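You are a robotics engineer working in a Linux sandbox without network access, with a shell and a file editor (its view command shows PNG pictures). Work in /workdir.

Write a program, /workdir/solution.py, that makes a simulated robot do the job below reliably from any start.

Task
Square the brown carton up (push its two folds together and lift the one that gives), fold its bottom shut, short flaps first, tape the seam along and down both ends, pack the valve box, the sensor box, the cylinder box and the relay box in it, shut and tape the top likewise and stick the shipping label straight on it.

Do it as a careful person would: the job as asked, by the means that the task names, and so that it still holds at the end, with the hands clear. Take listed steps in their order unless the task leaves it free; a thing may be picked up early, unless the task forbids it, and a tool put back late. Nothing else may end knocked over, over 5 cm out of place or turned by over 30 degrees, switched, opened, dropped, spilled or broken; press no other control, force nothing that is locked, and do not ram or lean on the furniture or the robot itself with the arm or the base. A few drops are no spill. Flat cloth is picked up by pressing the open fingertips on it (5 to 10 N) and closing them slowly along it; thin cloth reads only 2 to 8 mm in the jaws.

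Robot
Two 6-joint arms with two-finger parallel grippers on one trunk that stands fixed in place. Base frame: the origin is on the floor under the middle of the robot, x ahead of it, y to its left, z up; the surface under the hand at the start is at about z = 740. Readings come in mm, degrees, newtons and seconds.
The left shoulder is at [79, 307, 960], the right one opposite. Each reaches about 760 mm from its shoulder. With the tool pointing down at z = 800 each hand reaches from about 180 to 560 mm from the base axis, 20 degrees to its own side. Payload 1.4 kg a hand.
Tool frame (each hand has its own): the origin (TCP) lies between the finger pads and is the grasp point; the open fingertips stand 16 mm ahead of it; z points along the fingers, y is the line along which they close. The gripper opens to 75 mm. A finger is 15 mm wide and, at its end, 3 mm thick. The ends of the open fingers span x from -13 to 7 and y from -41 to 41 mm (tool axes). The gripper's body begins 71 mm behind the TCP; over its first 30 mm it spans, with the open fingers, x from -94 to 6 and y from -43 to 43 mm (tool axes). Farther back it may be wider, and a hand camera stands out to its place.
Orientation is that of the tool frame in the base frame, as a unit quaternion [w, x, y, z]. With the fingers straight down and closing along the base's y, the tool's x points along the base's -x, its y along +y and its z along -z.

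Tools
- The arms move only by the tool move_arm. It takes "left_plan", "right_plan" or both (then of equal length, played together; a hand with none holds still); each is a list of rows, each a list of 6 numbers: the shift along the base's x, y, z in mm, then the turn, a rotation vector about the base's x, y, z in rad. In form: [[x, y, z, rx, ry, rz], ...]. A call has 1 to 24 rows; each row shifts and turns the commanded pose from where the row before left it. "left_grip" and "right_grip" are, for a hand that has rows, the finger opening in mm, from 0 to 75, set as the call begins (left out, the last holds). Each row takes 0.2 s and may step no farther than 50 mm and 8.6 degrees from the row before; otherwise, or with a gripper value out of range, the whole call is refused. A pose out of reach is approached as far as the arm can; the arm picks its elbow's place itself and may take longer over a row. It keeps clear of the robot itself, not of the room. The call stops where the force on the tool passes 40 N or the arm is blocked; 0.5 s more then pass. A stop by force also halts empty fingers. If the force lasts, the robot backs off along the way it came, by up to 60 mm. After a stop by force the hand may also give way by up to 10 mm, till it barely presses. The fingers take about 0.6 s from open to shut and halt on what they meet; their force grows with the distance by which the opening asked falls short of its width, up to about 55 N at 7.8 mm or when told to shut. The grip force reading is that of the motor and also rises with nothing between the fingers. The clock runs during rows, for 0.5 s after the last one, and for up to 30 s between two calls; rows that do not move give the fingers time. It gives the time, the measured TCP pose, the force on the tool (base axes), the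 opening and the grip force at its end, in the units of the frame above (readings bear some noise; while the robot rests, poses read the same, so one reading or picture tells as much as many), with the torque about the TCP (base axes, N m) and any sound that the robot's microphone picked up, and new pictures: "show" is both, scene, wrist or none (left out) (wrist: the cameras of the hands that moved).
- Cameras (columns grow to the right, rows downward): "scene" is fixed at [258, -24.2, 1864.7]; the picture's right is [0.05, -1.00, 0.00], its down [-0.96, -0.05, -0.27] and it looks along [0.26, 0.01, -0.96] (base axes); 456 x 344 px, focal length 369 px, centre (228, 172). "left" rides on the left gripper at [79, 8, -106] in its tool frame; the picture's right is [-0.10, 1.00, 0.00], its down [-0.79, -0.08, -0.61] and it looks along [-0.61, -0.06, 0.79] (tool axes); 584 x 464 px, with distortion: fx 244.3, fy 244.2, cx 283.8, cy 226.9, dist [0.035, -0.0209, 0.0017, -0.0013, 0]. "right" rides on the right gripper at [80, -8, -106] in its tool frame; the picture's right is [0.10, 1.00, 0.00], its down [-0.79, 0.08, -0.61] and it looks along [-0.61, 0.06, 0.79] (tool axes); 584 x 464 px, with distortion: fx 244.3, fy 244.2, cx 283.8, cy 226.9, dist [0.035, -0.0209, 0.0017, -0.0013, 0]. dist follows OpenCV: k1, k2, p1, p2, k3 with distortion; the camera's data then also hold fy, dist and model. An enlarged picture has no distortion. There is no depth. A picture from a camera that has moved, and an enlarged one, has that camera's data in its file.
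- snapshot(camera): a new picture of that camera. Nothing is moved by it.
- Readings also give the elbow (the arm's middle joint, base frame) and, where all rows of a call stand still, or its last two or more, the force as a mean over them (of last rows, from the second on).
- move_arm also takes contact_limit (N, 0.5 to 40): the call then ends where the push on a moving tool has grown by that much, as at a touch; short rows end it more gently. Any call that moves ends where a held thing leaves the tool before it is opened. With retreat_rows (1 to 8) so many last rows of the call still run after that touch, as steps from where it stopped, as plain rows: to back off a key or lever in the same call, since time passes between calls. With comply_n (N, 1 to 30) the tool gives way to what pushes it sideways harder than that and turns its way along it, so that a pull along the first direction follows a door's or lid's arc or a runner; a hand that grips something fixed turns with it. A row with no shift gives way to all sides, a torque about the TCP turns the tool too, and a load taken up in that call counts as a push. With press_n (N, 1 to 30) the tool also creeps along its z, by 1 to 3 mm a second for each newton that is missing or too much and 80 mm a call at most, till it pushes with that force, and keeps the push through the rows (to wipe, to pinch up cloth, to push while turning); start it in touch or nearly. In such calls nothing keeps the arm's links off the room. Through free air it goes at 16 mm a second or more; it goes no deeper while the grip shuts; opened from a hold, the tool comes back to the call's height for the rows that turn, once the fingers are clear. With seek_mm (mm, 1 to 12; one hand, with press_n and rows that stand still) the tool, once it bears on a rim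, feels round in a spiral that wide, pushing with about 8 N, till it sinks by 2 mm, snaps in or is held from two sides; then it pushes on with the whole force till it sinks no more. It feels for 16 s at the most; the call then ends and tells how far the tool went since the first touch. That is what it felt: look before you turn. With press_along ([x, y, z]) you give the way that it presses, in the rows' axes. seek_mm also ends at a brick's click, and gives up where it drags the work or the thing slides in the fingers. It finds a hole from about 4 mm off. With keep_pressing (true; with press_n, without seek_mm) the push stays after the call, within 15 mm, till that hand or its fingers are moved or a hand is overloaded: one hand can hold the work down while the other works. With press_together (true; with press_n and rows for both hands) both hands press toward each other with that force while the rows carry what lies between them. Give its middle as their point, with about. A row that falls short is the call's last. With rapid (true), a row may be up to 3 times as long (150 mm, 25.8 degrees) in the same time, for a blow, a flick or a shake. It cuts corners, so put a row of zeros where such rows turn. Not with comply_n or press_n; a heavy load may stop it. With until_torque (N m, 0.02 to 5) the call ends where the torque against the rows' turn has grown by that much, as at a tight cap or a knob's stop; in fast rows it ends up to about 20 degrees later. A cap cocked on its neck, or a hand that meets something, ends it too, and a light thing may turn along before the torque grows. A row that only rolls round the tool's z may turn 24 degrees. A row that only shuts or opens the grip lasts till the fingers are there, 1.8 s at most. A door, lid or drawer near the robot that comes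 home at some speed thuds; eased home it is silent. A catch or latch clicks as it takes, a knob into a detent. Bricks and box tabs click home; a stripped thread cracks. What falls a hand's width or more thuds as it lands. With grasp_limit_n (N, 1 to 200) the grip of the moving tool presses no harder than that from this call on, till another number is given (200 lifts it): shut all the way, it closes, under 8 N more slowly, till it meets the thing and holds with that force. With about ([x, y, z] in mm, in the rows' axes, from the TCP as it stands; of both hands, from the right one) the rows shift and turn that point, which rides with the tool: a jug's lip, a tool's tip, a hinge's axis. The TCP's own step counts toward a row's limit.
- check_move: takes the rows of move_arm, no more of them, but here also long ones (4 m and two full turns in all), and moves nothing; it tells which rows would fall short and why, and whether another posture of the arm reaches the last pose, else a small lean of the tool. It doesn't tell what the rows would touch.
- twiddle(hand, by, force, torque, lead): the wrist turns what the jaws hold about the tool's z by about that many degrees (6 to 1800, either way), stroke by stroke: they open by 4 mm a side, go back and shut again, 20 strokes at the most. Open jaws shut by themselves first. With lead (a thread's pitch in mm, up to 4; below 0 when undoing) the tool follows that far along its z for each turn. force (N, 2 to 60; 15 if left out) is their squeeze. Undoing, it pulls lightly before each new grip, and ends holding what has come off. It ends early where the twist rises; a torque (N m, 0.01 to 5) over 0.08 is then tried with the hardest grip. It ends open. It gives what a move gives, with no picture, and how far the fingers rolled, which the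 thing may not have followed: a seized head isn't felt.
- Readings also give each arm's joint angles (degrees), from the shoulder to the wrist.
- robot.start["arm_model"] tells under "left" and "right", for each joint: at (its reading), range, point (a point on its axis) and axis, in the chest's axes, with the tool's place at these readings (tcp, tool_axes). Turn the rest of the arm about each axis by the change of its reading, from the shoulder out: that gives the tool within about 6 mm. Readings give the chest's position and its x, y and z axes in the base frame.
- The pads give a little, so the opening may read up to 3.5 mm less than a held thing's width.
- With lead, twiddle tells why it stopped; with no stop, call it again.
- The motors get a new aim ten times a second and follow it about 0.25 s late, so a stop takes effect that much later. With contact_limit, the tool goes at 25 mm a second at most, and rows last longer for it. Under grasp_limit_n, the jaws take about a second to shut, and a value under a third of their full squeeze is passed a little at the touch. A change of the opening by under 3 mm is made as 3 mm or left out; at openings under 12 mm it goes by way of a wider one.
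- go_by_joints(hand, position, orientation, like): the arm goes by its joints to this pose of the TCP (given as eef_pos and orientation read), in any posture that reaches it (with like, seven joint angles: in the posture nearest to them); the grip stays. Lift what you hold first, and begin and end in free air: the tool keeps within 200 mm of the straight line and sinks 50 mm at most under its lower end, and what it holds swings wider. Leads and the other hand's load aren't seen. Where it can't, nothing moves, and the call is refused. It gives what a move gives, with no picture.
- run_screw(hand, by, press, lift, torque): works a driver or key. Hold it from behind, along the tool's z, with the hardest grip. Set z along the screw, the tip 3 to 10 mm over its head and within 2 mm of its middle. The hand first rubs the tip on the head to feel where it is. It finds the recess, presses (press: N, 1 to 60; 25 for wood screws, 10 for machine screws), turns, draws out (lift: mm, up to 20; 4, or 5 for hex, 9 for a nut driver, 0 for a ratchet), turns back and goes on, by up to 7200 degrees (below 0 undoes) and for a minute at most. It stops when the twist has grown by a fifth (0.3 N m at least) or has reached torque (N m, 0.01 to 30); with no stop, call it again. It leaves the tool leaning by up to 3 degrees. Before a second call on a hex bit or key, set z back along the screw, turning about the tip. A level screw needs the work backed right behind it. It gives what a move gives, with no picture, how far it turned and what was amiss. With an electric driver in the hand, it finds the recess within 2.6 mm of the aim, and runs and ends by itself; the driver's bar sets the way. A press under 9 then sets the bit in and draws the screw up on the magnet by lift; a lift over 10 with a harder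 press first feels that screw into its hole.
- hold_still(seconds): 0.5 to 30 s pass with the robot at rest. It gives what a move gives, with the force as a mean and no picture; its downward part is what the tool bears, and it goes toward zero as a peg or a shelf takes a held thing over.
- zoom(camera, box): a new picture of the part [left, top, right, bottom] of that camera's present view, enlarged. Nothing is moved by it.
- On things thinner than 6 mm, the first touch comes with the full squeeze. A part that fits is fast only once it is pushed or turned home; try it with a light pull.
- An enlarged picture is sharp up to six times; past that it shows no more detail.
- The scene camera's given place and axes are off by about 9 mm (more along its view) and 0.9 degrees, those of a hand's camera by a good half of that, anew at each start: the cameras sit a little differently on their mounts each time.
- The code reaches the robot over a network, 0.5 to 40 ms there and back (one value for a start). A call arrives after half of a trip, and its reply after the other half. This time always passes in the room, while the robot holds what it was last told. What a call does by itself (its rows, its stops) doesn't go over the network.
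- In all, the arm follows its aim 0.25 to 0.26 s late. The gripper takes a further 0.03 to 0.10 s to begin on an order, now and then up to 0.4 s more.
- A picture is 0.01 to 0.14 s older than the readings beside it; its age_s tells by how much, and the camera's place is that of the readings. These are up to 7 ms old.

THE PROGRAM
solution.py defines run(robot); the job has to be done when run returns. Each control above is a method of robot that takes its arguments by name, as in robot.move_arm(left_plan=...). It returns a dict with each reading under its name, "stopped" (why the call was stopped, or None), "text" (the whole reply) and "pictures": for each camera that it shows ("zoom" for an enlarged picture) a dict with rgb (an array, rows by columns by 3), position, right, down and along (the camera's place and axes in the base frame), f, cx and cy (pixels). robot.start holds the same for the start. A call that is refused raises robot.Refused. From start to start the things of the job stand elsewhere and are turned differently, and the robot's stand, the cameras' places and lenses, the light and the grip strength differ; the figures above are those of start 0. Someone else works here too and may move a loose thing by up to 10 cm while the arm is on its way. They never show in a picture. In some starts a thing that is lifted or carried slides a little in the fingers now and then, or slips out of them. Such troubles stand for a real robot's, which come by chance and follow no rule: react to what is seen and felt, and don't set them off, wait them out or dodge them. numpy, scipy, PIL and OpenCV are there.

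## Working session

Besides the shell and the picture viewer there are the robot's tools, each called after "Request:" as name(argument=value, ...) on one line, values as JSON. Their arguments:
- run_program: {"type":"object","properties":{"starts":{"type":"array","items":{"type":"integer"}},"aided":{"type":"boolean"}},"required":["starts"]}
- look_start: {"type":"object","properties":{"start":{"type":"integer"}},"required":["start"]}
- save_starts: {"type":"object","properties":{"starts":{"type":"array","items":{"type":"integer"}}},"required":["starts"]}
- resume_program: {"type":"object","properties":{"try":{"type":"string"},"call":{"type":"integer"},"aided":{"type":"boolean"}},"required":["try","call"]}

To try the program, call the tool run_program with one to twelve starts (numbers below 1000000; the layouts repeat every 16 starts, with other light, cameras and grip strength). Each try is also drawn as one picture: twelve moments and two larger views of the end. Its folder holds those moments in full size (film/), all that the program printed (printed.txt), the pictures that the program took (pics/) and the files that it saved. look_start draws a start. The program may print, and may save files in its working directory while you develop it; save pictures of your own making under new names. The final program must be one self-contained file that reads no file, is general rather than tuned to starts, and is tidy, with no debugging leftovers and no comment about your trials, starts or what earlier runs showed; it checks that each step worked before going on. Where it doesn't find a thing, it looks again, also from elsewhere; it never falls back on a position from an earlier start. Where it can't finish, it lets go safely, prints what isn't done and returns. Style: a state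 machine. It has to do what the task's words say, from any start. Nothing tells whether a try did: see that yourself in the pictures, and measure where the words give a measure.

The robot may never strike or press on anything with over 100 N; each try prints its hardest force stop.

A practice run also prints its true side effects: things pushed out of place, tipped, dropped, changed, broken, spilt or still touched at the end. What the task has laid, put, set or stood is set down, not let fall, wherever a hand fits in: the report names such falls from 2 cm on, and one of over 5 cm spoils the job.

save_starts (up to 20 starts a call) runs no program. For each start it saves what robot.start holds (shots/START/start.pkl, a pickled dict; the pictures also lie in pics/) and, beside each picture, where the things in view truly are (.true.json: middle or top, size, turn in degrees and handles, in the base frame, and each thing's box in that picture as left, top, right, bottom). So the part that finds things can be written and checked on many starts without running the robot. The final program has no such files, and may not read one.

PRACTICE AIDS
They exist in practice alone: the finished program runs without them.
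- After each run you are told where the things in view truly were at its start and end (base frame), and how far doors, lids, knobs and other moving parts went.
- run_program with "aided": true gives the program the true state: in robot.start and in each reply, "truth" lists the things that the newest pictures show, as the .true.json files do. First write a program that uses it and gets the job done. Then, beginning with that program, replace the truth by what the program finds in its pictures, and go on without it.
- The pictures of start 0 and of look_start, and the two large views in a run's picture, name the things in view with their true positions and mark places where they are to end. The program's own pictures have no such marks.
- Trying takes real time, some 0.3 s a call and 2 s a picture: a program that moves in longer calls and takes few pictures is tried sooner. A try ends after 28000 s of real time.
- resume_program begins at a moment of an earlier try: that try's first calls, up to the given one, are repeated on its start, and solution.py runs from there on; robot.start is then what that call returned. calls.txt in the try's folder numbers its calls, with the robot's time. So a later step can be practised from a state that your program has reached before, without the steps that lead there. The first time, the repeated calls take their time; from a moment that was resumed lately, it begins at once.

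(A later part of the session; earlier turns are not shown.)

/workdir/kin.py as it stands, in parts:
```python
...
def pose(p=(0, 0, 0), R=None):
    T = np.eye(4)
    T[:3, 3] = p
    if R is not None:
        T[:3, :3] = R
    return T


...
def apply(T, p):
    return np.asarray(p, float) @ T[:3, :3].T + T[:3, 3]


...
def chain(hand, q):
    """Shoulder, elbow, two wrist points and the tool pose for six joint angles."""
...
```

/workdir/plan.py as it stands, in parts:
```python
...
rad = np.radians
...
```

Request:
run_program(starts=[5,1,8,10], aided=true)

```text
start 5: the program ran to its end; ended at 104 s after 54 calls; force stops 0; side effects: pk sensor is still touched; picture: runs/045_start5/film.png
truly, at the start (base frame, mm): brown carton middle [420.0, -105.0, 742.0], turned -90.0 degrees; valve box middle [462.0, 112.0, 758.0], turned 30.0 degrees; brown carton inside top [375.0, -105.0, 818.0], turned -90.0 degrees; sensor box middle [295.0, 196.0, 754.0], turned 174.0 degrees; cylinder box middle [303.0, 260.0, 756.0], turned 0.0 degrees; relay box middle [389.0, 335.0, 757.0], turned -121.0 degrees; shipping label middle [565.0, 110.0, 815.0], turned -90.0 degrees; brown carton left bottom flap middle [335.0, -70.0, 748.0], turned to 0.0 degrees (shut 90.0, open 0.0); brown carton front bottom flap middle [331.0, -105.0, 742.0], turned to 0.0 degrees (shut 90.0, open 0.0); brown carton left wall middle [420.0, -70.0, 748.0], turned to 2.0 degrees (shut 90.0, open 0.0); brown carton back bottom flap middle [331.0, -255.0, 751.0], turned to 0.0 degrees (shut 90.0, open 0.0); brown carton left top flap middle [505.0, -70.0, 748.0], turned to 0.0 degrees (shut 90.0, open 0.0); brown carton front top flap middle [509.0, -105.0, 742.0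], turned to 0.0 degrees (shut 90.0, open 0.0); brown carton back wall middle [420.0, -255.0, 751.0], turned to 178.0 degrees (shut 90.0, open 0.0); label feeder middle [596.0, 110.0, 777.0], turned -90.0 degrees; brown carton back top flap middle [509.0, -255.0, 751.0], turned to 0.0 degrees (shut 90.0, open 0.0)
truly, at the end (base frame, mm): brown carton middle [420.0, -105.0, 742.0], turned -90.0 degrees; valve box middle [462.0, 112.0, 758.0], turned 30.0 degrees; brown carton inside top [375.0, -105.0, 818.0], turned -90.0 degrees; sensor box middle [373.0, -18.0, 981.0], turned -125.0 degrees; cylinder box middle [303.0, 260.0, 756.0], turned 0.0 degrees; relay box middle [389.0, 335.0, 757.0], turned -121.0 degrees; shipping label middle [565.0, 110.0, 815.0], turned -90.0 degrees; brown carton left bottom flap middle [335.0, -70.0, 748.0], turned to 0.0 degrees (shut 90.0, open 0.0); brown carton left wall middle [420.0, -70.0, 748.0], turned to 2.0 degrees (shut 90.0, open 0.0); brown carton front bottom flap middle [331.0, -105.0, 742.0], turned to 0.0 degrees (shut 90.0, open 0.0); brown carton left top flap middle [505.0, -70.0, 748.0], turned to 0.0 degrees (shut 90.0, open 0.0); brown carton front top flap middle [509.0, -105.0, 742.0], turned to 0.0 degrees (shut 90.0, open 0.0); label feeder middle [596.0, 110.0, 777.0], turned -90.0 degrees; brown carton back bottom flap middle [331.0, -255.0, 751.0], turned to 0.0 degrees (shut 90.0, open 0.0); brown carton back wall middle [420.0, -255.0, 751.0], turned to 178.0 degrees (shut 90.0, open 0.0); brown carton back top flap middle [509.0, -255.0, 751.0], turned to 0.0 degrees (shut 90.0, open 0.0)
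truly, parts that move: brown carton left bottom flap turns from 90 (shut) to 0 (open) degrees: 0 at the start, 0 to 0 on the way, 0 at the end; brown carton front bottom flap turns from 90 (shut) to 0 (open) degrees: 0 at the start, 0 to 0 on the way, 0 at the end; brown carton left wall turns from 90 (shut) to 0 (open) degrees: 2 at the start, 2 to 2 on the way, 2 at the end; brown carton back bottom flap turns from 90 (shut) to 0 (open) degrees: 0 at the start, 0 to 0 on the way, 0 at the end; brown carton left top flap turns from 90 (shut) to 0 (open) degrees: 0 at the start, 0 to 0 on the way, 0 at the end; brown carton front top flap turns from 90 (shut) to 0 (open) degrees: 0 at the start, 0 to 0 on the way, 0 at the end; brown carton back wall turns from 90 (shut) to 0 (open) degrees: 178 at the start, 178 to 178 on the way, 178 at the end; brown carton back top flap turns from 90 (shut) to 0 (open) degrees: 0 at the start, 0 to 0 on the way, 0 at the end

start 1: the program ran to its end; ended at 104 s after 54 calls; force stops 0; side effects: pk sensor is still touched; picture: runs/045_start1/film.png
truly, at the start (base frame, mm): brown carton middle [520.0, -205.0, 742.0], turned -90.0 degrees; valve box middle [457.0, 202.0, 758.0], turned -145.0 degrees; brown carton inside top [475.0, -205.0, 818.0], turned -90.0 degrees; sensor box middle [409.0, 15.0, 754.0], turned -85.0 degrees; cylinder box middle [610.0, 170.0, 756.0], turned 90.0 degrees; relay box middle [574.0, -47.0, 757.0], turned 66.0 degrees; shipping label middle [665.0, 10.0, 815.0], turned -90.0 degrees; brown carton front bottom flap middle [431.0, -205.0, 742.0], turned to 0.0 degrees (shut 90.0, open 0.0); brown carton back bottom flap middle [431.0, -355.0, 751.0], turned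 to 0.0 degrees (shut 90.0, open 0.0); brown carton left bottom flap middle [435.0, -170.0, 748.0], turned to 0.0 degrees (shut 90.0, open 0.0); brown carton back wall middle [520.0, -355.0, 751.0], turned to 178.0 degrees (shut 90.0, open 0.0); brown carton left wall middle [520.0, -170.0, 748.0], turned to 2.0 degrees (shut 90.0, open 0.0); brown carton front top flap middle [609.0, -205.0, 742.0], turned to 0.0 degrees (shut 90.0, open 0.0); brown carton left top flap middle [605.0, -170.0, 748.0], turned to 0.0 degrees (shut 90.0, open 0.0); brown carton back top flap middle [609.0, -355.0, 751.0], turned to 0.0 degrees (shut 90.0, open 0.0)
truly, at the end (base frame, mm): brown carton middle [520.0, -205.0, 742.0], turned -90.0 degrees; valve box middle [457.0, 202.0, 758.0], turned -145.0 degrees; brown carton inside top [475.0, -205.0, 818.0], turned -90.0 degrees; sensor box middle [407.0, 169.0, 942.0], turned 64.0 degrees; cylinder box middle [610.0, 170.0, 756.0], turned 90.0 degrees; relay box middle [574.0, -47.0, 757.0], turned 66.0 degrees; shipping label middle [665.0, 10.0, 815.0], turned -90.0 degrees; label feeder middle [696.0, 10.0, 777.0], turned -90.0 degrees; brown carton left bottom flap middle [435.0, -170.0, 748.0], turned to 0.0 degrees (shut 90.0, open 0.0); brown carton right bottom flap middle [435.0, -390.0, 744.0], turned to -0.0 degrees (shut 90.0, open 0.0); brown carton left wall middle [520.0, -170.0, 748.0], turned to 2.0 degrees (shut 90.0, open 0.0); brown carton back bottom flap middle [431.0, -355.0, 751.0], turned to 0.0 degrees (shut 90.0, open 0.0); brown carton front bottom flap middle [431.0, -205.0, 742.0], turned to 0.0 degrees (shut 90.0, open 0.0); red tape gun middle [569.0, -596.0, 769.0], turned 10.0 degrees; brown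 carton left top flap middle [605.0, -170.0, 748.0], turned to 0.0 degrees (shut 90.0, open 0.0)
truly, parts that move: brown carton front bottom flap turns from 90 (shut) to 0 (open) degrees: 0 at the start, 0 to 0 on the way, 0 at the end; brown carton back bottom flap turns from 90 (shut) to 0 (open) degrees: 0 at the start, 0 to 0 on the way, 0 at the end; brown carton left bottom flap turns from 90 (shut) to 0 (open) degrees: 0 at the start, 0 to 0 on the way, 0 at the end; brown carton back wall turns from 90 (shut) to 0 (open) degrees: 178 at the start, 178 to 178 on the way, 178 at the end; brown carton left wall turns from 90 (shut) to 0 (open) degrees: 2 at the start, 2 to 2 on the way, 2 at the end; brown carton front top flap turns from 90 (shut) to 0 (open) degrees: 0 at the start, 0 to 0 on the way, 0 at the end; brown carton left top flap turns from 90 (shut) to 0 (open) degrees: 0 at the start, 0 to 0 on the way, 0 at the end; brown carton back top flap turns from 90 (shut) to 0 (open) degrees: 0 at the start, 0 to 0 on the way, 0 at the end

start 8: the program crashed; ended at 5 s after 3 calls; force stops 0; side effects: none; picture: runs/045_start8/film.png
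truly, at the start (base frame, mm): brown carton middle [520.0, -205.0, 742.0], turned -90.0 degrees; valve box middle [675.0, 183.0, 758.0], turned -8.0 degrees; brown carton inside top [475.0, -205.0, 818.0], turned -90.0 degrees; sensor box middle [573.0, -12.0, 754.0], turned -66.0 degrees; cylinder box middle [459.0, 126.0, 756.0], turned 84.0 degrees; relay box middle [384.0, -9.0, 757.0], turned -151.0 degrees; shipping label middle [665.0, 10.0, 815.0], turned -90.0 degrees; brown carton left bottom flap middle [435.0, -170.0, 748.0], turned to 0.0 degrees (shut 90.0, open 0.0); brown carton front bottom flap middle [431.0, -205.0, 742.0], turned to 0.0 degrees (shut 90.0, open 0.0); brown carton left wall middle [520.0, -170.0, 748.0], turned to 2.0 degrees (shut 90.0, open 0.0); brown carton back bottom flap middle [431.0, -355.0, 751.0], turned to 0.0 degrees (shut 90.0, open 0.0); brown carton back wall middle [520.0, -355.0, 751.0], turned to 178.0 degrees (shut 90.0, open 0.0); brown carton left top flap middle [605.0, -170.0, 748.0], turned to 0.0 degrees (shut 90.0, open 0.0); brown carton front top flap middle [609.0, -205.0, 742.0], turned to 0.0 degrees (shut 90.0, open 0.0); brown carton back top flap middle [609.0, -355.0, 751.0], turned to 0.0 degrees (shut 90.0, open 0.0); label feeder middle [696.0, 10.0, 777.0], turned -90.0 degrees
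truly, at the end (base frame, mm): brown carton middle [520.0, -205.0, 742.0], turned -90.0 degrees; valve box middle [675.0, 183.0, 758.0], turned -8.0 degrees; brown carton inside top [475.0, -205.0, 818.0], turned -90.0 degrees; sensor box middle [573.0, -12.0, 754.0], turned -66.0 degrees; cylinder box middle [459.0, 126.0, 756.0], turned 84.0 degrees; relay box middle [384.0, -9.0, 757.0], turned -151.0 degrees; shipping label middle [665.0, 10.0, 815.0], turned -90.0 degrees; brown carton right bottom flap middle [435.0, -390.0, 744.0], turned to -0.0 degrees (shut 90.0, open 0.0); red scrap tray middle [570.0, 750.0, 752.0], turned -90.0 degrees; brown carton back bottom flap middle [431.0, -355.0, 751.0], turned to 0.0 degrees (shut 90.0, open 0.0); red tape gun middle [569.0, -596.0, 769.0], turned 10.0 degrees
truly, parts that move: brown carton left bottom flap turns from 90 (shut) to 0 (open) degrees: 0 at the start, 0 to 0 on the way, 0 at the end; brown carton front bottom flap turns from 90 (shut) to 0 (open) degrees: 0 at the start, 0 to 0 on the way, 0 at the end; brown carton left wall turns from 90 (shut) to 0 (open) degrees: 2 at the start, 2 to 2 on the way, 2 at the end; brown carton back bottom flap turns from 90 (shut) to 0 (open) degrees: 0 at the start, 0 to 0 on the way, 0 at the end; brown carton back wall turns from 90 (shut) to 0 (open) degrees: 178 at the start, 178 to 178 on the way, 178 at the end; brown carton left top flap turns from 90 (shut) to 0 (open) degrees: 0 at the start, 0 to 0 on the way, 0 at the end; brown carton front top flap turns from 90 (shut) to 0 (open) degrees: 0 at the start, 0 to 0 on the way, 0 at the end; brown carton back top flap turns from 90 (shut) to 0 (open) degrees: 0 at the start, 0 to 0 on the way, 0 at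 the end
Traceback (most recent call last):
  File "solution.py", line 11, in run
    M.travel('left',shifted(T,110*UP),70); A.settle({'left':shifted(T,50*UP)},2); A.move({'left':shifted(A.aim['left'],-50*UP)},mm=15)
    ~~~~~~~~^^^^^^^^^^^^^^^^^^^^^^^^^^^^^
  File "/workdir/plan.py", line 145, in travel
    if not self.arms.play({hand: path}, None if opening is None else {hand: opening}):
           ~~~~~~~~~~~~~~^^^^^^^^^^^^^^^^^^^^^^^^^^^^^^^^^^^^^^^^^^^^^^^^^^^^^^^^^^^^
  File "/workdir/dev.py", line 72, in play
    if m<-0.02 and m<ik(h,s.aim[h])[1]-.02: raise ValueError(f'{h} cannot reach {T[:3,3]} z {T[:3,2]} q {np.degrees(q)}')
                                            ^^^^^^^^^^^^^^^^^^^^^^^^^^^^^^^^^^^^^^^^^^^^^^^^^^^^^^^^^^^^^^^^^^^^^^^^^^^^^
ValueError: left cannot reach [556.2  96.5 878.1] z [-0.  0. -1.] q [ 18.5  67.5  23.2  89.4  90.  125.6]

start 10: the program crashed; ended at 5 s after 3 calls; force stops 0; side effects: none; picture: runs/045_start10/film.png
truly, at the start (base frame, mm): brown carton middle [560.0, -212.0, 742.0], turned -106.0 degrees; valve box middle [432.0, 139.0, 758.0], turned -137.0 degrees; brown carton inside top [517.0, -200.0, 818.0], turned -106.0 degrees; sensor box middle [579.0, 6.0, 754.0], turned 105.0 degrees; cylinder box middle [382.0, -46.0, 756.0], turned -121.0 degrees; relay box middle [477.0, 41.0, 757.0], turned 133.0 degrees; shipping label middle [712.0, -17.0, 815.0], turned -110.0 degrees; brown carton back bottom flap middle [432.0, -331.0, 751.0], turned to 0.0 degrees (shut 90.0, open 0.0); brown carton front bottom flap middle [474.0, -187.0, 742.0], turned to 0.0 degrees (shut 90.0, open 0.0); brown carton left bottom flap middle [488.0, -155.0, 748.0], turned to 0.0 degrees (shut 90.0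, open 0.0); brown carton back wall middle [518.0, -356.0, 751.0], turned to 178.0 degrees (shut 90.0, open 0.0); brown carton left wall middle [569.0, -179.0, 748.0], turned to 2.0 degrees (shut 90.0, open 0.0); brown carton back top flap middle [603.0, -381.0, 751.0], turned to 0.0 degrees (shut 90.0, open 0.0); brown carton front top flap middle [645.0, -237.0, 742.0], turned to 0.0 degrees (shut 90.0, open 0.0); brown carton left top flap middle [651.0, -202.0, 748.0], turned to 0.0 degrees (shut 90.0, open 0.0)
truly, at the end (base frame, mm): brown carton middle [560.0, -212.0, 742.0], turned -106.0 degrees; valve box middle [432.0, 139.0, 758.0], turned -137.0 degrees; brown carton inside top [517.0, -200.0, 818.0], turned -106.0 degrees; sensor box middle [579.0, 6.0, 754.0], turned 105.0 degrees; cylinder box middle [382.0, -46.0, 756.0], turned -121.0 degrees; relay box middle [477.0, 41.0, 757.0], turned 133.0 degrees; shipping label middle [712.0, -17.0, 815.0], turned -110.0 degrees; brown carton right bottom flap middle [426.0, -366.0, 744.0], turned to -0.0 degrees (shut 90.0, open 0.0); red scrap tray middle [570.0, 700.0, 752.0], turned -90.0 degrees; red tape gun middle [569.0, -646.0, 769.0], turned 10.0 degrees; brown carton back bottom flap middle [432.0, -331.0, 751.0], turned to 0.0 degrees (shut 90.0, open 0.0); brown carton right wall middle [508.0, -390.0, 744.0], turned to 2.0 degrees (shut 90.0, open 0.0)
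truly, parts that move: brown carton back bottom flap turns from 90 (shut) to 0 (open) degrees: 0 at the start, 0 to 0 on the way, 0 at the end; brown carton front bottom flap turns from 90 (shut) to 0 (open) degrees: 0 at the start, 0 to 0 on the way, 0 at the end; brown carton left bottom flap turns from 90 (shut) to 0 (open) degrees: 0 at the start, 0 to 0 on the way, 0 at the end; brown carton back wall turns from 90 (shut) to 0 (open) degrees: 178 at the start, 178 to 178 on the way, 178 at the end; brown carton left wall turns from 90 (shut) to 0 (open) degrees: 2 at the start, 2 to 2 on the way, 2 at the end; brown carton back top flap turns from 90 (shut) to 0 (open) degrees: 0 at the start, 0 to 0 on the way, 0 at the end; brown carton front top flap turns from 90 (shut) to 0 (open) degrees: 0 at the start, 0 to 0 on the way, 0 at the end; brown carton left top flap turns from 90 (shut) to 0 (open) degrees: 0 at the start, 0 to 0 on the way, 0 at the end
Traceback (most recent call last):
  File "solution.py", line 11, in run
    M.travel('left',shifted(T,110*UP),70); A.settle({'left':shifted(T,50*UP)},2); A.move({'left':shifted(A.aim['left'],-50*UP)},mm=15)
    ~~~~~~~~^^^^^^^^^^^^^^^^^^^^^^^^^^^^^
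  File "/workdir/plan.py", line 145, in travel
    if not self.arms.play({hand: path}, None if opening is None else {hand: opening}):
           ~~~~~~~~~~~~~~^^^^^^^^^^^^^^^^^^^^^^^^^^^^^^^^^^^^^^^^^^^^^^^^^^^^^^^^^^^^
  File "/workdir/dev.py", line 72, in play
    if m<-0.02 and m<ik(h,s.aim[h])[1]-.02: raise ValueError(f'{h} cannot reach {T[:3,3]} z {T[:3,2]} q {np.degrees(q)}')
                                            ^^^^^^^^^^^^^^^^^^^^^^^^^^^^^^^^^^^^^^^^^^^^^^^^^^^^^^^^^^^^^^^^^^^^^^^^^^^^^
ValueError: left cannot reach [556.  112.9 877.8] z [-0.  0. -1.] q [ 16.4  67.5  23.2  89.3  90.  115.6]
```

```bash
cd /workdir; tail -n 3 runs/04[5-9]*/log.txt
```

```text
==> runs/045_start1/log.txt <==
45 104.0 1798088480.3227677 152.02466917037964

==> runs/045_start10/log.txt <==

==> runs/045_start5/log.txt <==
45 104.1 1798088474.5940776 152.0825912952423

==> runs/045_start8/log.txt <==
```

```bash
cd /workdir; cat > t.py <<'EOF'
from dev import *
for s in (5,1):
    D=pickle.load(open(f'runs/045_start{s}/cal.pkl','rb')); h='left'
    P=np.array([d['t']['centre'] for d in D]); Q=np.array([ik(h,d['now'])[0] for d in D]); print(D[0]['t'])
    print('fk-vs-read',np.abs(Q-np.array([d['q'] for d in D])).max(0)*57.3)
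    def grav(q):
        def U(q):
            sh,el,wr,cr,T=chain(h,q); return 9.8e-3*(1.2*(sh+el)[2]/2+.9*(el+wr)[2]/2+.45*wr[2]+.4*cr[2]+.75*apply(T,vec(-35,0,-95))[2])
        return np.array([(U(q+1e-4*e)-U(q))/1e-4 for e in np.eye(6)])
    Gq=np.array([grav(q) for q in Q]); dirn=np.sign(np.diff(Q,axis=0,prepend=Q[:1]))
    def res(x,mode):
        out=[]
        for q,g,d,sg in zip(Q,Gq,D,dirn):
            dq=np.zeros(6)
            if mode>=1: dq=dq+x[6:12]
            if mode in(2,4,5): dq=dq-x[12:18]*g
            if mode in(3,4,5): dq=dq-x[18:24]*np.tanh(g/.05)
            if mode==5: dq=dq-x[24:30]*sg
            T=fk(h,q+rad(dq))@pose(x[:3],Rotation.from_rotvec(rad(x[3:6])).as_matrix()@rx(np.pi))
            t=d['t']; yaw=np.degrees(np.arctan2(T[1,0],T[0,0]))
            out.append([*(T[:3,3]-t['centre']),((yaw-t['yaw']+90)%180-90)*np.hypot(T[0,0],T[1,0]),np.degrees(np.arccos(T[2,2]))-t['tilt']])
        return np.r_[np.ravel(out),x[6:]*.1]
    for mode in range(6):
        r=least_squares(res,np.zeros(30),args=(mode,),loss='soft_l1'); e=r.fun[:5*len(D)].reshape(-1,5)
        print(s,mode,'rms',np.sqrt((e**2).mean(0)).round(2).tolist(),'off',r.x[:6],*[r.x[i:i+6].round(2).tolist() for i in (6,12,18,24) if np.abs(r.x[i:i+6]).max()>.005])
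EOF
python3 t.py
```

```text
{'name': 'sensor box', 'centre': [311.0, 8.0, 940.0], 'size': [80.0, 36.0, 28.0], 'yaw': 178.0, 'tilt': 16, 'foot_top_z': [914.0, 965.0]}
fk-vs-read [0.1 0.1 0.2 0.2 0.2 0.2]
5 0 rms [3.23, 1.69, 2.95, 1.08, 1.62] off [ 3.3 -1.7 10.4  0.2  1.3 -1.6]
5 1 rms [1.74, 1.17, 2.43, 0.79, 1.23] off [ 2.5 -1.7 10.   0.6  0.7 -1.9] [0.8, -0.06, 0.7, -0.9, 2.08, -0.0]
5 2 rms [1.69, 1.15, 2.31, 0.75, 1.26] off [ 2.4 -1.7  8.9  0.7  0.8 -1.8] [0.76, 0.08, 0.6, -0.73, 2.0, 0.0] [-0.0, 0.01, 0.01, -0.54, -1.73, 3.13]
5 3 rms [1.79, 1.13, 2.43, 0.77, 1.21] off [ 2.6 -1.7 10.   0.6  0.6 -1.8] [0.79, -0.03, 0.34, -0.49, 2.06, -0.0] [-0.0, -0.03, 0.34, -0.43, -0.09, 0.57]
5 4 rms [1.68, 1.16, 2.31, 0.75, 1.25] off [ 2.5 -1.7  9.1  0.7  0.8 -1.8] [0.76, -0.01, 0.36, -0.7, 2.02, 0.0] [-0.0, 0.01, -0.0, -0.49, -2.76, -1.23] [0.0, -0.01, 0.36, -0.1, 0.2, 0.56]
5 5 rms [1.51, 1.07, 2.29, 0.72, 1.26] off [ 2.5 -1.6  8.9  0.7  0.6 -1.8] [0.87, -0.06, 0.28, -0.57, 2.3, -0.0] [0.0, 0.03, 0.02, -0.64, -1.42, -1.36] [-0.0, -0.06, 0.28, -0.08, 0.05, 0.8] [0.13, 0.1, -0.01, 0.05, 0.06, -0.03]
{'name': 'sensor box', 'centre': [432.0, 112.0, 913.0], 'size': [80.0, 36.0, 28.0], 'yaw': -37.0, 'tilt': 11, 'foot_top_z': [891.0, 935.0]}
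fk-vs-read [0.1 0.1 0.3 0.2 0.2 0.1]
1 0 rms [3.51, 4.03, 4.09, 0.71, 1.14] off [-1.  -0.5 12.4  0.9 -1.2  0.8]
1 1 rms [1.4, 2.02, 2.03, 0.5, 0.6] off [-7.3  0.3 10.5  0.3 -2.5  1.3] [-0.08, 0.76, -0.23, 0.9, 1.3, -0.0]
1 2 rms [1.38, 1.89, 1.63, 0.54, 0.64] off [-7.3  0.3 10.1  0.2 -2.6  1.3] [-0.06, 1.36, -0.91, 0.71, 1.34, -0.0] [-0.0, -0.05, 0.07, 0.63, -1.4, -1.02]
1 3 rms [1.4, 2.0, 2.03, 0.52, 0.6] off [-7.3  0.3 10.3  0.3 -2.5  1.2] [-0.08, 0.41, -0.13, -0.04, 1.3, 0.0] [-0.0, 0.41, -0.13, 0.95, -0.08, -0.14]
1 4 rms [1.34, 1.86, 1.61, 0.53, 0.65] off [-7.1  0.4 10.5  0.2 -2.6  1.3] [-0.04, 0.59, -0.34, 0.55, 1.4, -0.0] [0.0, -0.05, 0.04, 0.71, -4.93, 0.59] [-0.0, 0.59, -0.34, 0.04, 0.6, -0.14]
1 5 rms [1.02, 1.38, 1.62, 0.53, 0.62] off [-6.8  0.3 10.5  0.3 -2.6  1.2] [0.04, 0.49, -0.29, 0.5, 1.5, 0.0] [-0.0, -0.03, 0.03, 0.76, -1.51, 0.72] [-0.0, 0.49, -0.29, 0.02, 0.14, -0.08] [0.22, 0.09, 0.01, -0.02, 0.24, 0.07]
```

```bash
cd /workdir; ls; wc -l *.py
```

```text
__pycache__
carton.py
dev.py
exp1.py
k0.py
kin.py
lay.py
laymap.py
layouts.pkl
log.txt
mont.py
mot.py
pics
plan.py
rect.py
runs
shape.py
shots
show.sh
solution.py
start0
t.py
v
   23 carton.py
  177 dev.py
   30 exp1.py
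   19 k0.py
  106 kin.py
   12 lay.py
   20 laymap.py
   15 mont.py
  113 mot.py
  146 plan.py
   15 rect.py
   30 shape.py
   23 solution.py
   25 t.py
  754 total
```

```bash
cd /workdir; cat kin.py mot.py carton.py shape.py
```

```text
import numpy as np
from scipy.spatial.transform import Rotation

SIDE = {"left": 1.0, "right": -1.0}
UP = np.array([0.0, 0.0, 1.0])
Q_LOW = np.radians([-148, -88, 2, -88, 2, -118])
Q_HIGH = np.radians([173, 118, 175, 88, 178, 118])
UPPER, FORE, FORE_BEND, WRIST = 264.0, np.hypot(245, 60), np.arctan2(60, 245), 74.0
TCP_OFFSET = np.array([44.0, 0.0, 166.3])
TOOL_AT_ZERO = np.array([[0.0, 0, 1], [0, 1, 0], [-1, 0, 0]])


def vec(*a):
    return np.array(a, float)


def unit(v):
    v = np.asarray(v, float)
    return v / np.linalg.norm(v)


def rot(axis, angle):
    return Rotation.from_rotvec(unit(axis) * angle).as_matrix()


def rx(a):
    c, s = np.cos(a), np.sin(a)
    return np.array([[1, 0, 0], [0, c, -s], [0, s, c]])


def ry(a):
    c, s = np.cos(a), np.sin(a)
    return np.array([[c, 0, s], [0, 1, 0], [-s, 0, c]])


def rz(a):
    c, s = np.cos(a), np.sin(a)
    return np.array([[c, -s, 0], [s, c, 0], [0, 0, 1]])


def pose(p=(0, 0, 0), R=None):
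    T = np.eye(4)
    T[:3, 3] = p
    if R is not None:
        T[:3, :3] = R
    return T


def inv(T):
    return pose(-T[:3, :3].T @ T[:3, 3], T[:3, :3].T)


def apply(T, p):
    return np.asarray(p, float) @ T[:3, :3].T + T[:3, 3]


def turn_between(A, B):
    return Rotation.from_matrix(B[:3, :3] @ A[:3, :3].T).as_rotvec()


def chain(hand, q):
    """Shoulder, elbow, two wrist points and the tool pose for six joint angles."""
    s = SIDE[hand]
    R = rz(-s * q[0])
    shoulder = vec(60, 300 * s, 960) + 20 * R[:, 0]
    R = R @ ry(q[1])
    elbow = shoulder + UPPER * R[:, 2]
    R = R @ ry(q[2] - np.pi / 2)
    wrist = elbow + R @ vec(245, 0, 60)
    R = R @ ry(q[3])
    cross = wrist + WRIST * R[:, 0]
    R = R @ rz(s * (q[4] - np.pi / 2)) @ rx(-s * q[5]) @ TOOL_AT_ZERO
    return shoulder, elbow, wrist, cross, pose(cross + R @ TCP_OFFSET, R)


def fk(hand, q):
    return chain(hand, q)[-1]


def ik(hand, T):
    """Joint angles for a tool pose and their distance (rad) from the nearest limit; below 0 is out of reach."""
    s = SIDE[hand]
    w = T[:3, 3] - T[:3, :3] @ TCP_OFFSET - vec(60, 300 * s, 960)
    swing = np.arctan2(w[1], w[0])
    M = rz(-swing) @ T[:3, :3] @ TOOL_AT_ZERO.T
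    pitch = np.arctan2(-M[2, 0], M[0, 0])
    if pitch < -np.pi / 2:
        pitch += 2 * np.pi
    yaw = np.arcsin(np.clip(M[1, 0], -1, 1))
    roll = np.arctan2(-M[1, 2], M[1, 1])
    r = np.hypot(w[0], w[1]) - 20 - WRIST * np.cos(pitch)
    z = w[2] + WRIST * np.sin(pitch)
    c = (r * r + z * z - UPPER ** 2 - FORE ** 2) / (2 * UPPER * FORE)
    bend = np.arccos(np.clip(c, -1, 1))
    lean = np.arctan2(r, z) - np.arctan2(FORE * np.sin(bend), UPPER + FORE * np.cos(bend))
    elbow = bend + FORE_BEND
    q = vec(-s * swing, lean, elbow, pitch - lean - elbow + np.pi / 2, np.pi / 2 + s * yaw, -s * roll)
    margin = min((q - Q_LOW).min(), (Q_HIGH - q).min(), 0.5 * (bend - 0.25) if c < 1 else 0.875 - c)
    return q, margin


def jacobian(hand, q):
    """Tool motion (m, rad) per radian of each joint."""
    T = fk(hand, q)
    moved = [fk(hand, q + 1e-4 * e) for e in np.eye(6)]
    return np.array([[*(M[:3, 3] - T[:3, 3]) / 1000, *turn_between(T, M)] for M in moved]).T / 1e-4
from kin import *


def blend(A, B, t):
    return pose(A[:3, 3] + t * (B[:3, 3] - A[:3, 3]), Rotation.from_rotvec(t * turn_between(A, B)).as_matrix() @ A[:3, :3])


def steps_needed(A, B, mm, deg):
    return max(1, int(np.ceil(max(np.linalg.norm(B[:3, 3] - A[:3, 3]) / mm, np.degrees(np.linalg.norm(turn_between(A, B))) / deg) - 1e-6)))


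def shifted(T, d):
    return pose(T[:3, 3] + d, T[:3, :3])


def tool(p, z, x=None, y=None):
    """Tool pose at p with the fingers along z and its x (or y) as near as can be to the one given."""
    z = unit(z)
    if x is None:
        x = np.cross(y, z)
    x = unit(x - z * np.dot(x, z))
    return pose(p, np.column_stack([x, np.cross(z, x), z]))


SWEEP = vec(450, 450, 400, 250, 180, 120)


def joint_steps(hand, qa, qb, pace=1.0):
    """Tool poses, a row apart, along a straight line in the joints."""
    n = steps_needed(fk(hand, qa), fk(hand, qb), 45 * pace, 8 * pace)
    while True:
        path = [fk(hand, qa + (qb - qa) * i / n) for i in range(n + 1)]
        if all(steps_needed(a, b, 47 * pace, 8.3 * pace) == 1 for a, b in zip(path, path[1:])):
            return path[1:]
        n += 1 + n // 8


class Arms:
    def __init__(self, robot):
        self.robot = robot
        self.now, self.force, self.gap, self.q, self.torque = {}, {}, {}, {}, {}
        self.read(robot.start if "left_eef_pos" in robot.start else robot.hold_still(seconds=0.5))
        self.aim = {h: self.now[h].copy() for h in SIDE}

    def read(self, reply):
        self.reply = reply
        for h in SIDE:
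            w, x, y, z = reply[h + "_orientation"]
            self.now[h] = pose(reply[h + "_eef_pos"], Rotation.from_quat([x, y, z, w]).as_matrix())
            self.force[h] = vec(*reply[h + "_wrist_force"])
            self.torque[h] = vec(*reply[h + "_ft_torque"])
            self.gap[h] = reply[h + "_opening"]
            self.q[h] = np.radians(np.delete(reply[h + "_joint angles"], 2))

    def play(self, paths, grip=None, **options):
        """Plays lists of tool poses, one row each. Gives False where a call was stopped."""
        n = max(len(p) for p in paths.values())
        paths = {h: list(p) + [p[-1]] * (n - len(p)) for h, p in paths.items()}
        for first in range(0, n, 24):
            call = dict(options)
            for h, path in paths.items():
                rows = []
                for T in path[first:first + 24]:
                    rows.append([float(v) for v in (*(T[:3, 3] - self.aim[h][:3, 3]), *turn_between(self.aim[h], T))])
                    self.aim[h] = T
                call[h + "_plan"] = rows
                if grip and h in grip and first == 0:
                    call[h + "_grip"] = float(grip[h])
            self.read(self.robot.move_arm(**call))
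            stopped = self.reply["stopped"]
            for h in paths:
                if stopped or h + " hand out of reach" in self.reply["text"]:
                    self.aim[h] = self.now[h].copy()
            if stopped or "out of reach" in self.reply["text"]:
                return False
        return True

    def move(self, goals, mm=40, deg=8, grip=None, **options):
        """Straight moves through the given poses, both hands in step."""
        goals = {h: g if isinstance(g, list) else [g] for h, g in goals.items()}
        paths = {h: [] for h in goals}
        last = {h: self.aim[h] for h in goals}
        for k in range(max(len(g) for g in goals.values())):
            nxt = {h: g[min(k, len(g) - 1)] for h, g in goals.items()}
            n = max(steps_needed(last[h], nxt[h], mm, deg) for h in goals)
            for h in goals:
                paths[h] += [blend(last[h], nxt[h], (i + 1) / n) for i in range(n)]
            last = nxt
        return self.play(paths, grip, **options)

    def joint_path(self, hand, T, start=None):
        A = self.aim[hand] if start is None else start
        qa, qb = ik(hand, A)[0], ik(hand, T)[0]
        n = steps_needed(A, T, 45, 8)
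        while True:
            path = [fk(hand, qa + (qb - qa) * (i + 1) / n) for i in range(n)]
            if all(steps_needed(a, b, 48, 8.4) == 1 for a, b in zip([A] + path, path)) or n > 200:
                return path
            n += 1

    def swing(self, goals, grip=None, **options):
        return self.play({h: self.joint_path(h, T) for h, T in goals.items()}, grip, **options)

    def grip(self, hand, opening, **options):
        self.play({hand: [self.aim[hand]]}, {hand: opening}, **options)
        return self.gap[hand]

    def settle(self, goals, tries=2, within=2.0):
        """Takes out what the soft joints fall short of the goals, in free air."""
        for _ in range(tries):
            off = {h: T for h, T in goals.items() if np.linalg.norm(T[:3, 3] - self.now[h][:3, 3]) > within}
            if off:
                self.move({h: fk(h, ik(h, self.aim[h])[0] + 0.85 * (ik(h, T)[0] - self.q[h])) for h, T in off.items()})
from mot import *

HALF_L, HALF_W, BOARD = 110.0, 75.0, 3.5
HINGE = {"left": 47.0, "right": 47.0, "front": 50.7, "back": 50.7}
FLAP = 76.0


def carton_plates(shear=np.pi / 2, flaps=None):
    """Middle, half edges and outward normal of each panel; x runs to the left wall, y to the back wall, z to the top."""
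    c, s = np.cos(shear), np.sin(shear)
    walls = {"front": (vec(HALF_W * c, -HALF_W * s, 0), vec(0, -1, 0), HALF_L),
             "back": (vec(-HALF_W * c, HALF_W * s, 0), vec(0, 1, 0), HALF_L),
             "left": (vec(HALF_L, 0, 0), vec(s, c, 0), HALF_W),
             "right": (vec(-HALF_L, 0, 0), vec(-s, -c, 0), HALF_W)}
    plates = {}
    for name, (mid, out, half) in walls.items():
        mid, along = mid + out * BOARD / 2, np.cross(UP, out)
        plates[name, 0] = (mid, half * along, HINGE[name] * UP, out)
        for end in (1, -1):
            a = (flaps or {}).get((name, end), 0.0)
            reach = FLAP / 2 * (np.cos(a) * end * UP - np.sin(a) * out)
            plates[name, end] = (mid + end * HINGE[name] * UP + reach, (half - 3) * along, reach, np.cos(a) * out + np.sin(a) * end * UP)
    return plates
from carton import *

FINGER = np.array([[1, 2, 12, 4], [-8, 2, 12, 4], [-2, 3, -5, 7], [-20, 3, -5, 7], [-5, 7, -26, 10], [-38, 7, -28, 10],
                   [-10, 13, -52, 15], [-45, 13, -52, 15], [-80, 13, -57, 14]], float)
PALM = np.array([[x, y, -75, 15] for x in (-8, -44, -80) for y in (-29, 29)]
                + [[-80, 0, -92, 17], [-44, 0, -100, 30], [-44, 0, -133, 30], [-44, 0, -166, 33],
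                   [12, 0, -124, 8], [32, 0, -124, 8], [54, 0, -124, 8], [88, 0, -124, 21]], float)
TIPS = 12


def spheres(hand, q, gap=0.0):
    """The arm as rows of x, y, z, radius; the two fingers come first."""
    shoulder, elbow, wrist, cross, T = chain(hand, q)
    finger = FINGER + vec(0, gap / 2, 0, 0)
    balls = np.vstack([np.hstack([finger, finger * vec(1, -1, 1, 1)]).reshape(-1, 4), PALM])
    balls[:, :3] = apply(T, balls[:, :3])
    motor = np.cross(cross - wrist, rz(-SIDE[hand] * q[0])[:, 1]) / WRIST
    arm = [[*(cross + 68 * motor), 38], [*wrist, 38], [*elbow, 48]]
    arm += [[*(wrist + t * (elbow - wrist)), 32 + 14 * t] for t in (0.2, 0.4, 0.6, 0.8)]
    return np.vstack([balls, arm])


def box_gaps(balls, T, half):
    """Distance of each ball from a box with that pose and those half sizes."""
    d = np.abs((balls[:, :3] - T[:3, 3]) @ T[:3, :3]) - half
    return np.linalg.norm(np.maximum(d, 0), axis=1) + np.minimum(d.max(1), 0) - balls[:, 3]


def ball_gap(a, b):
    return (np.linalg.norm(a[:, None, :3] - b[None, :, :3], axis=2) - a[:, None, 3] - b[None, :, 3]).min()
```

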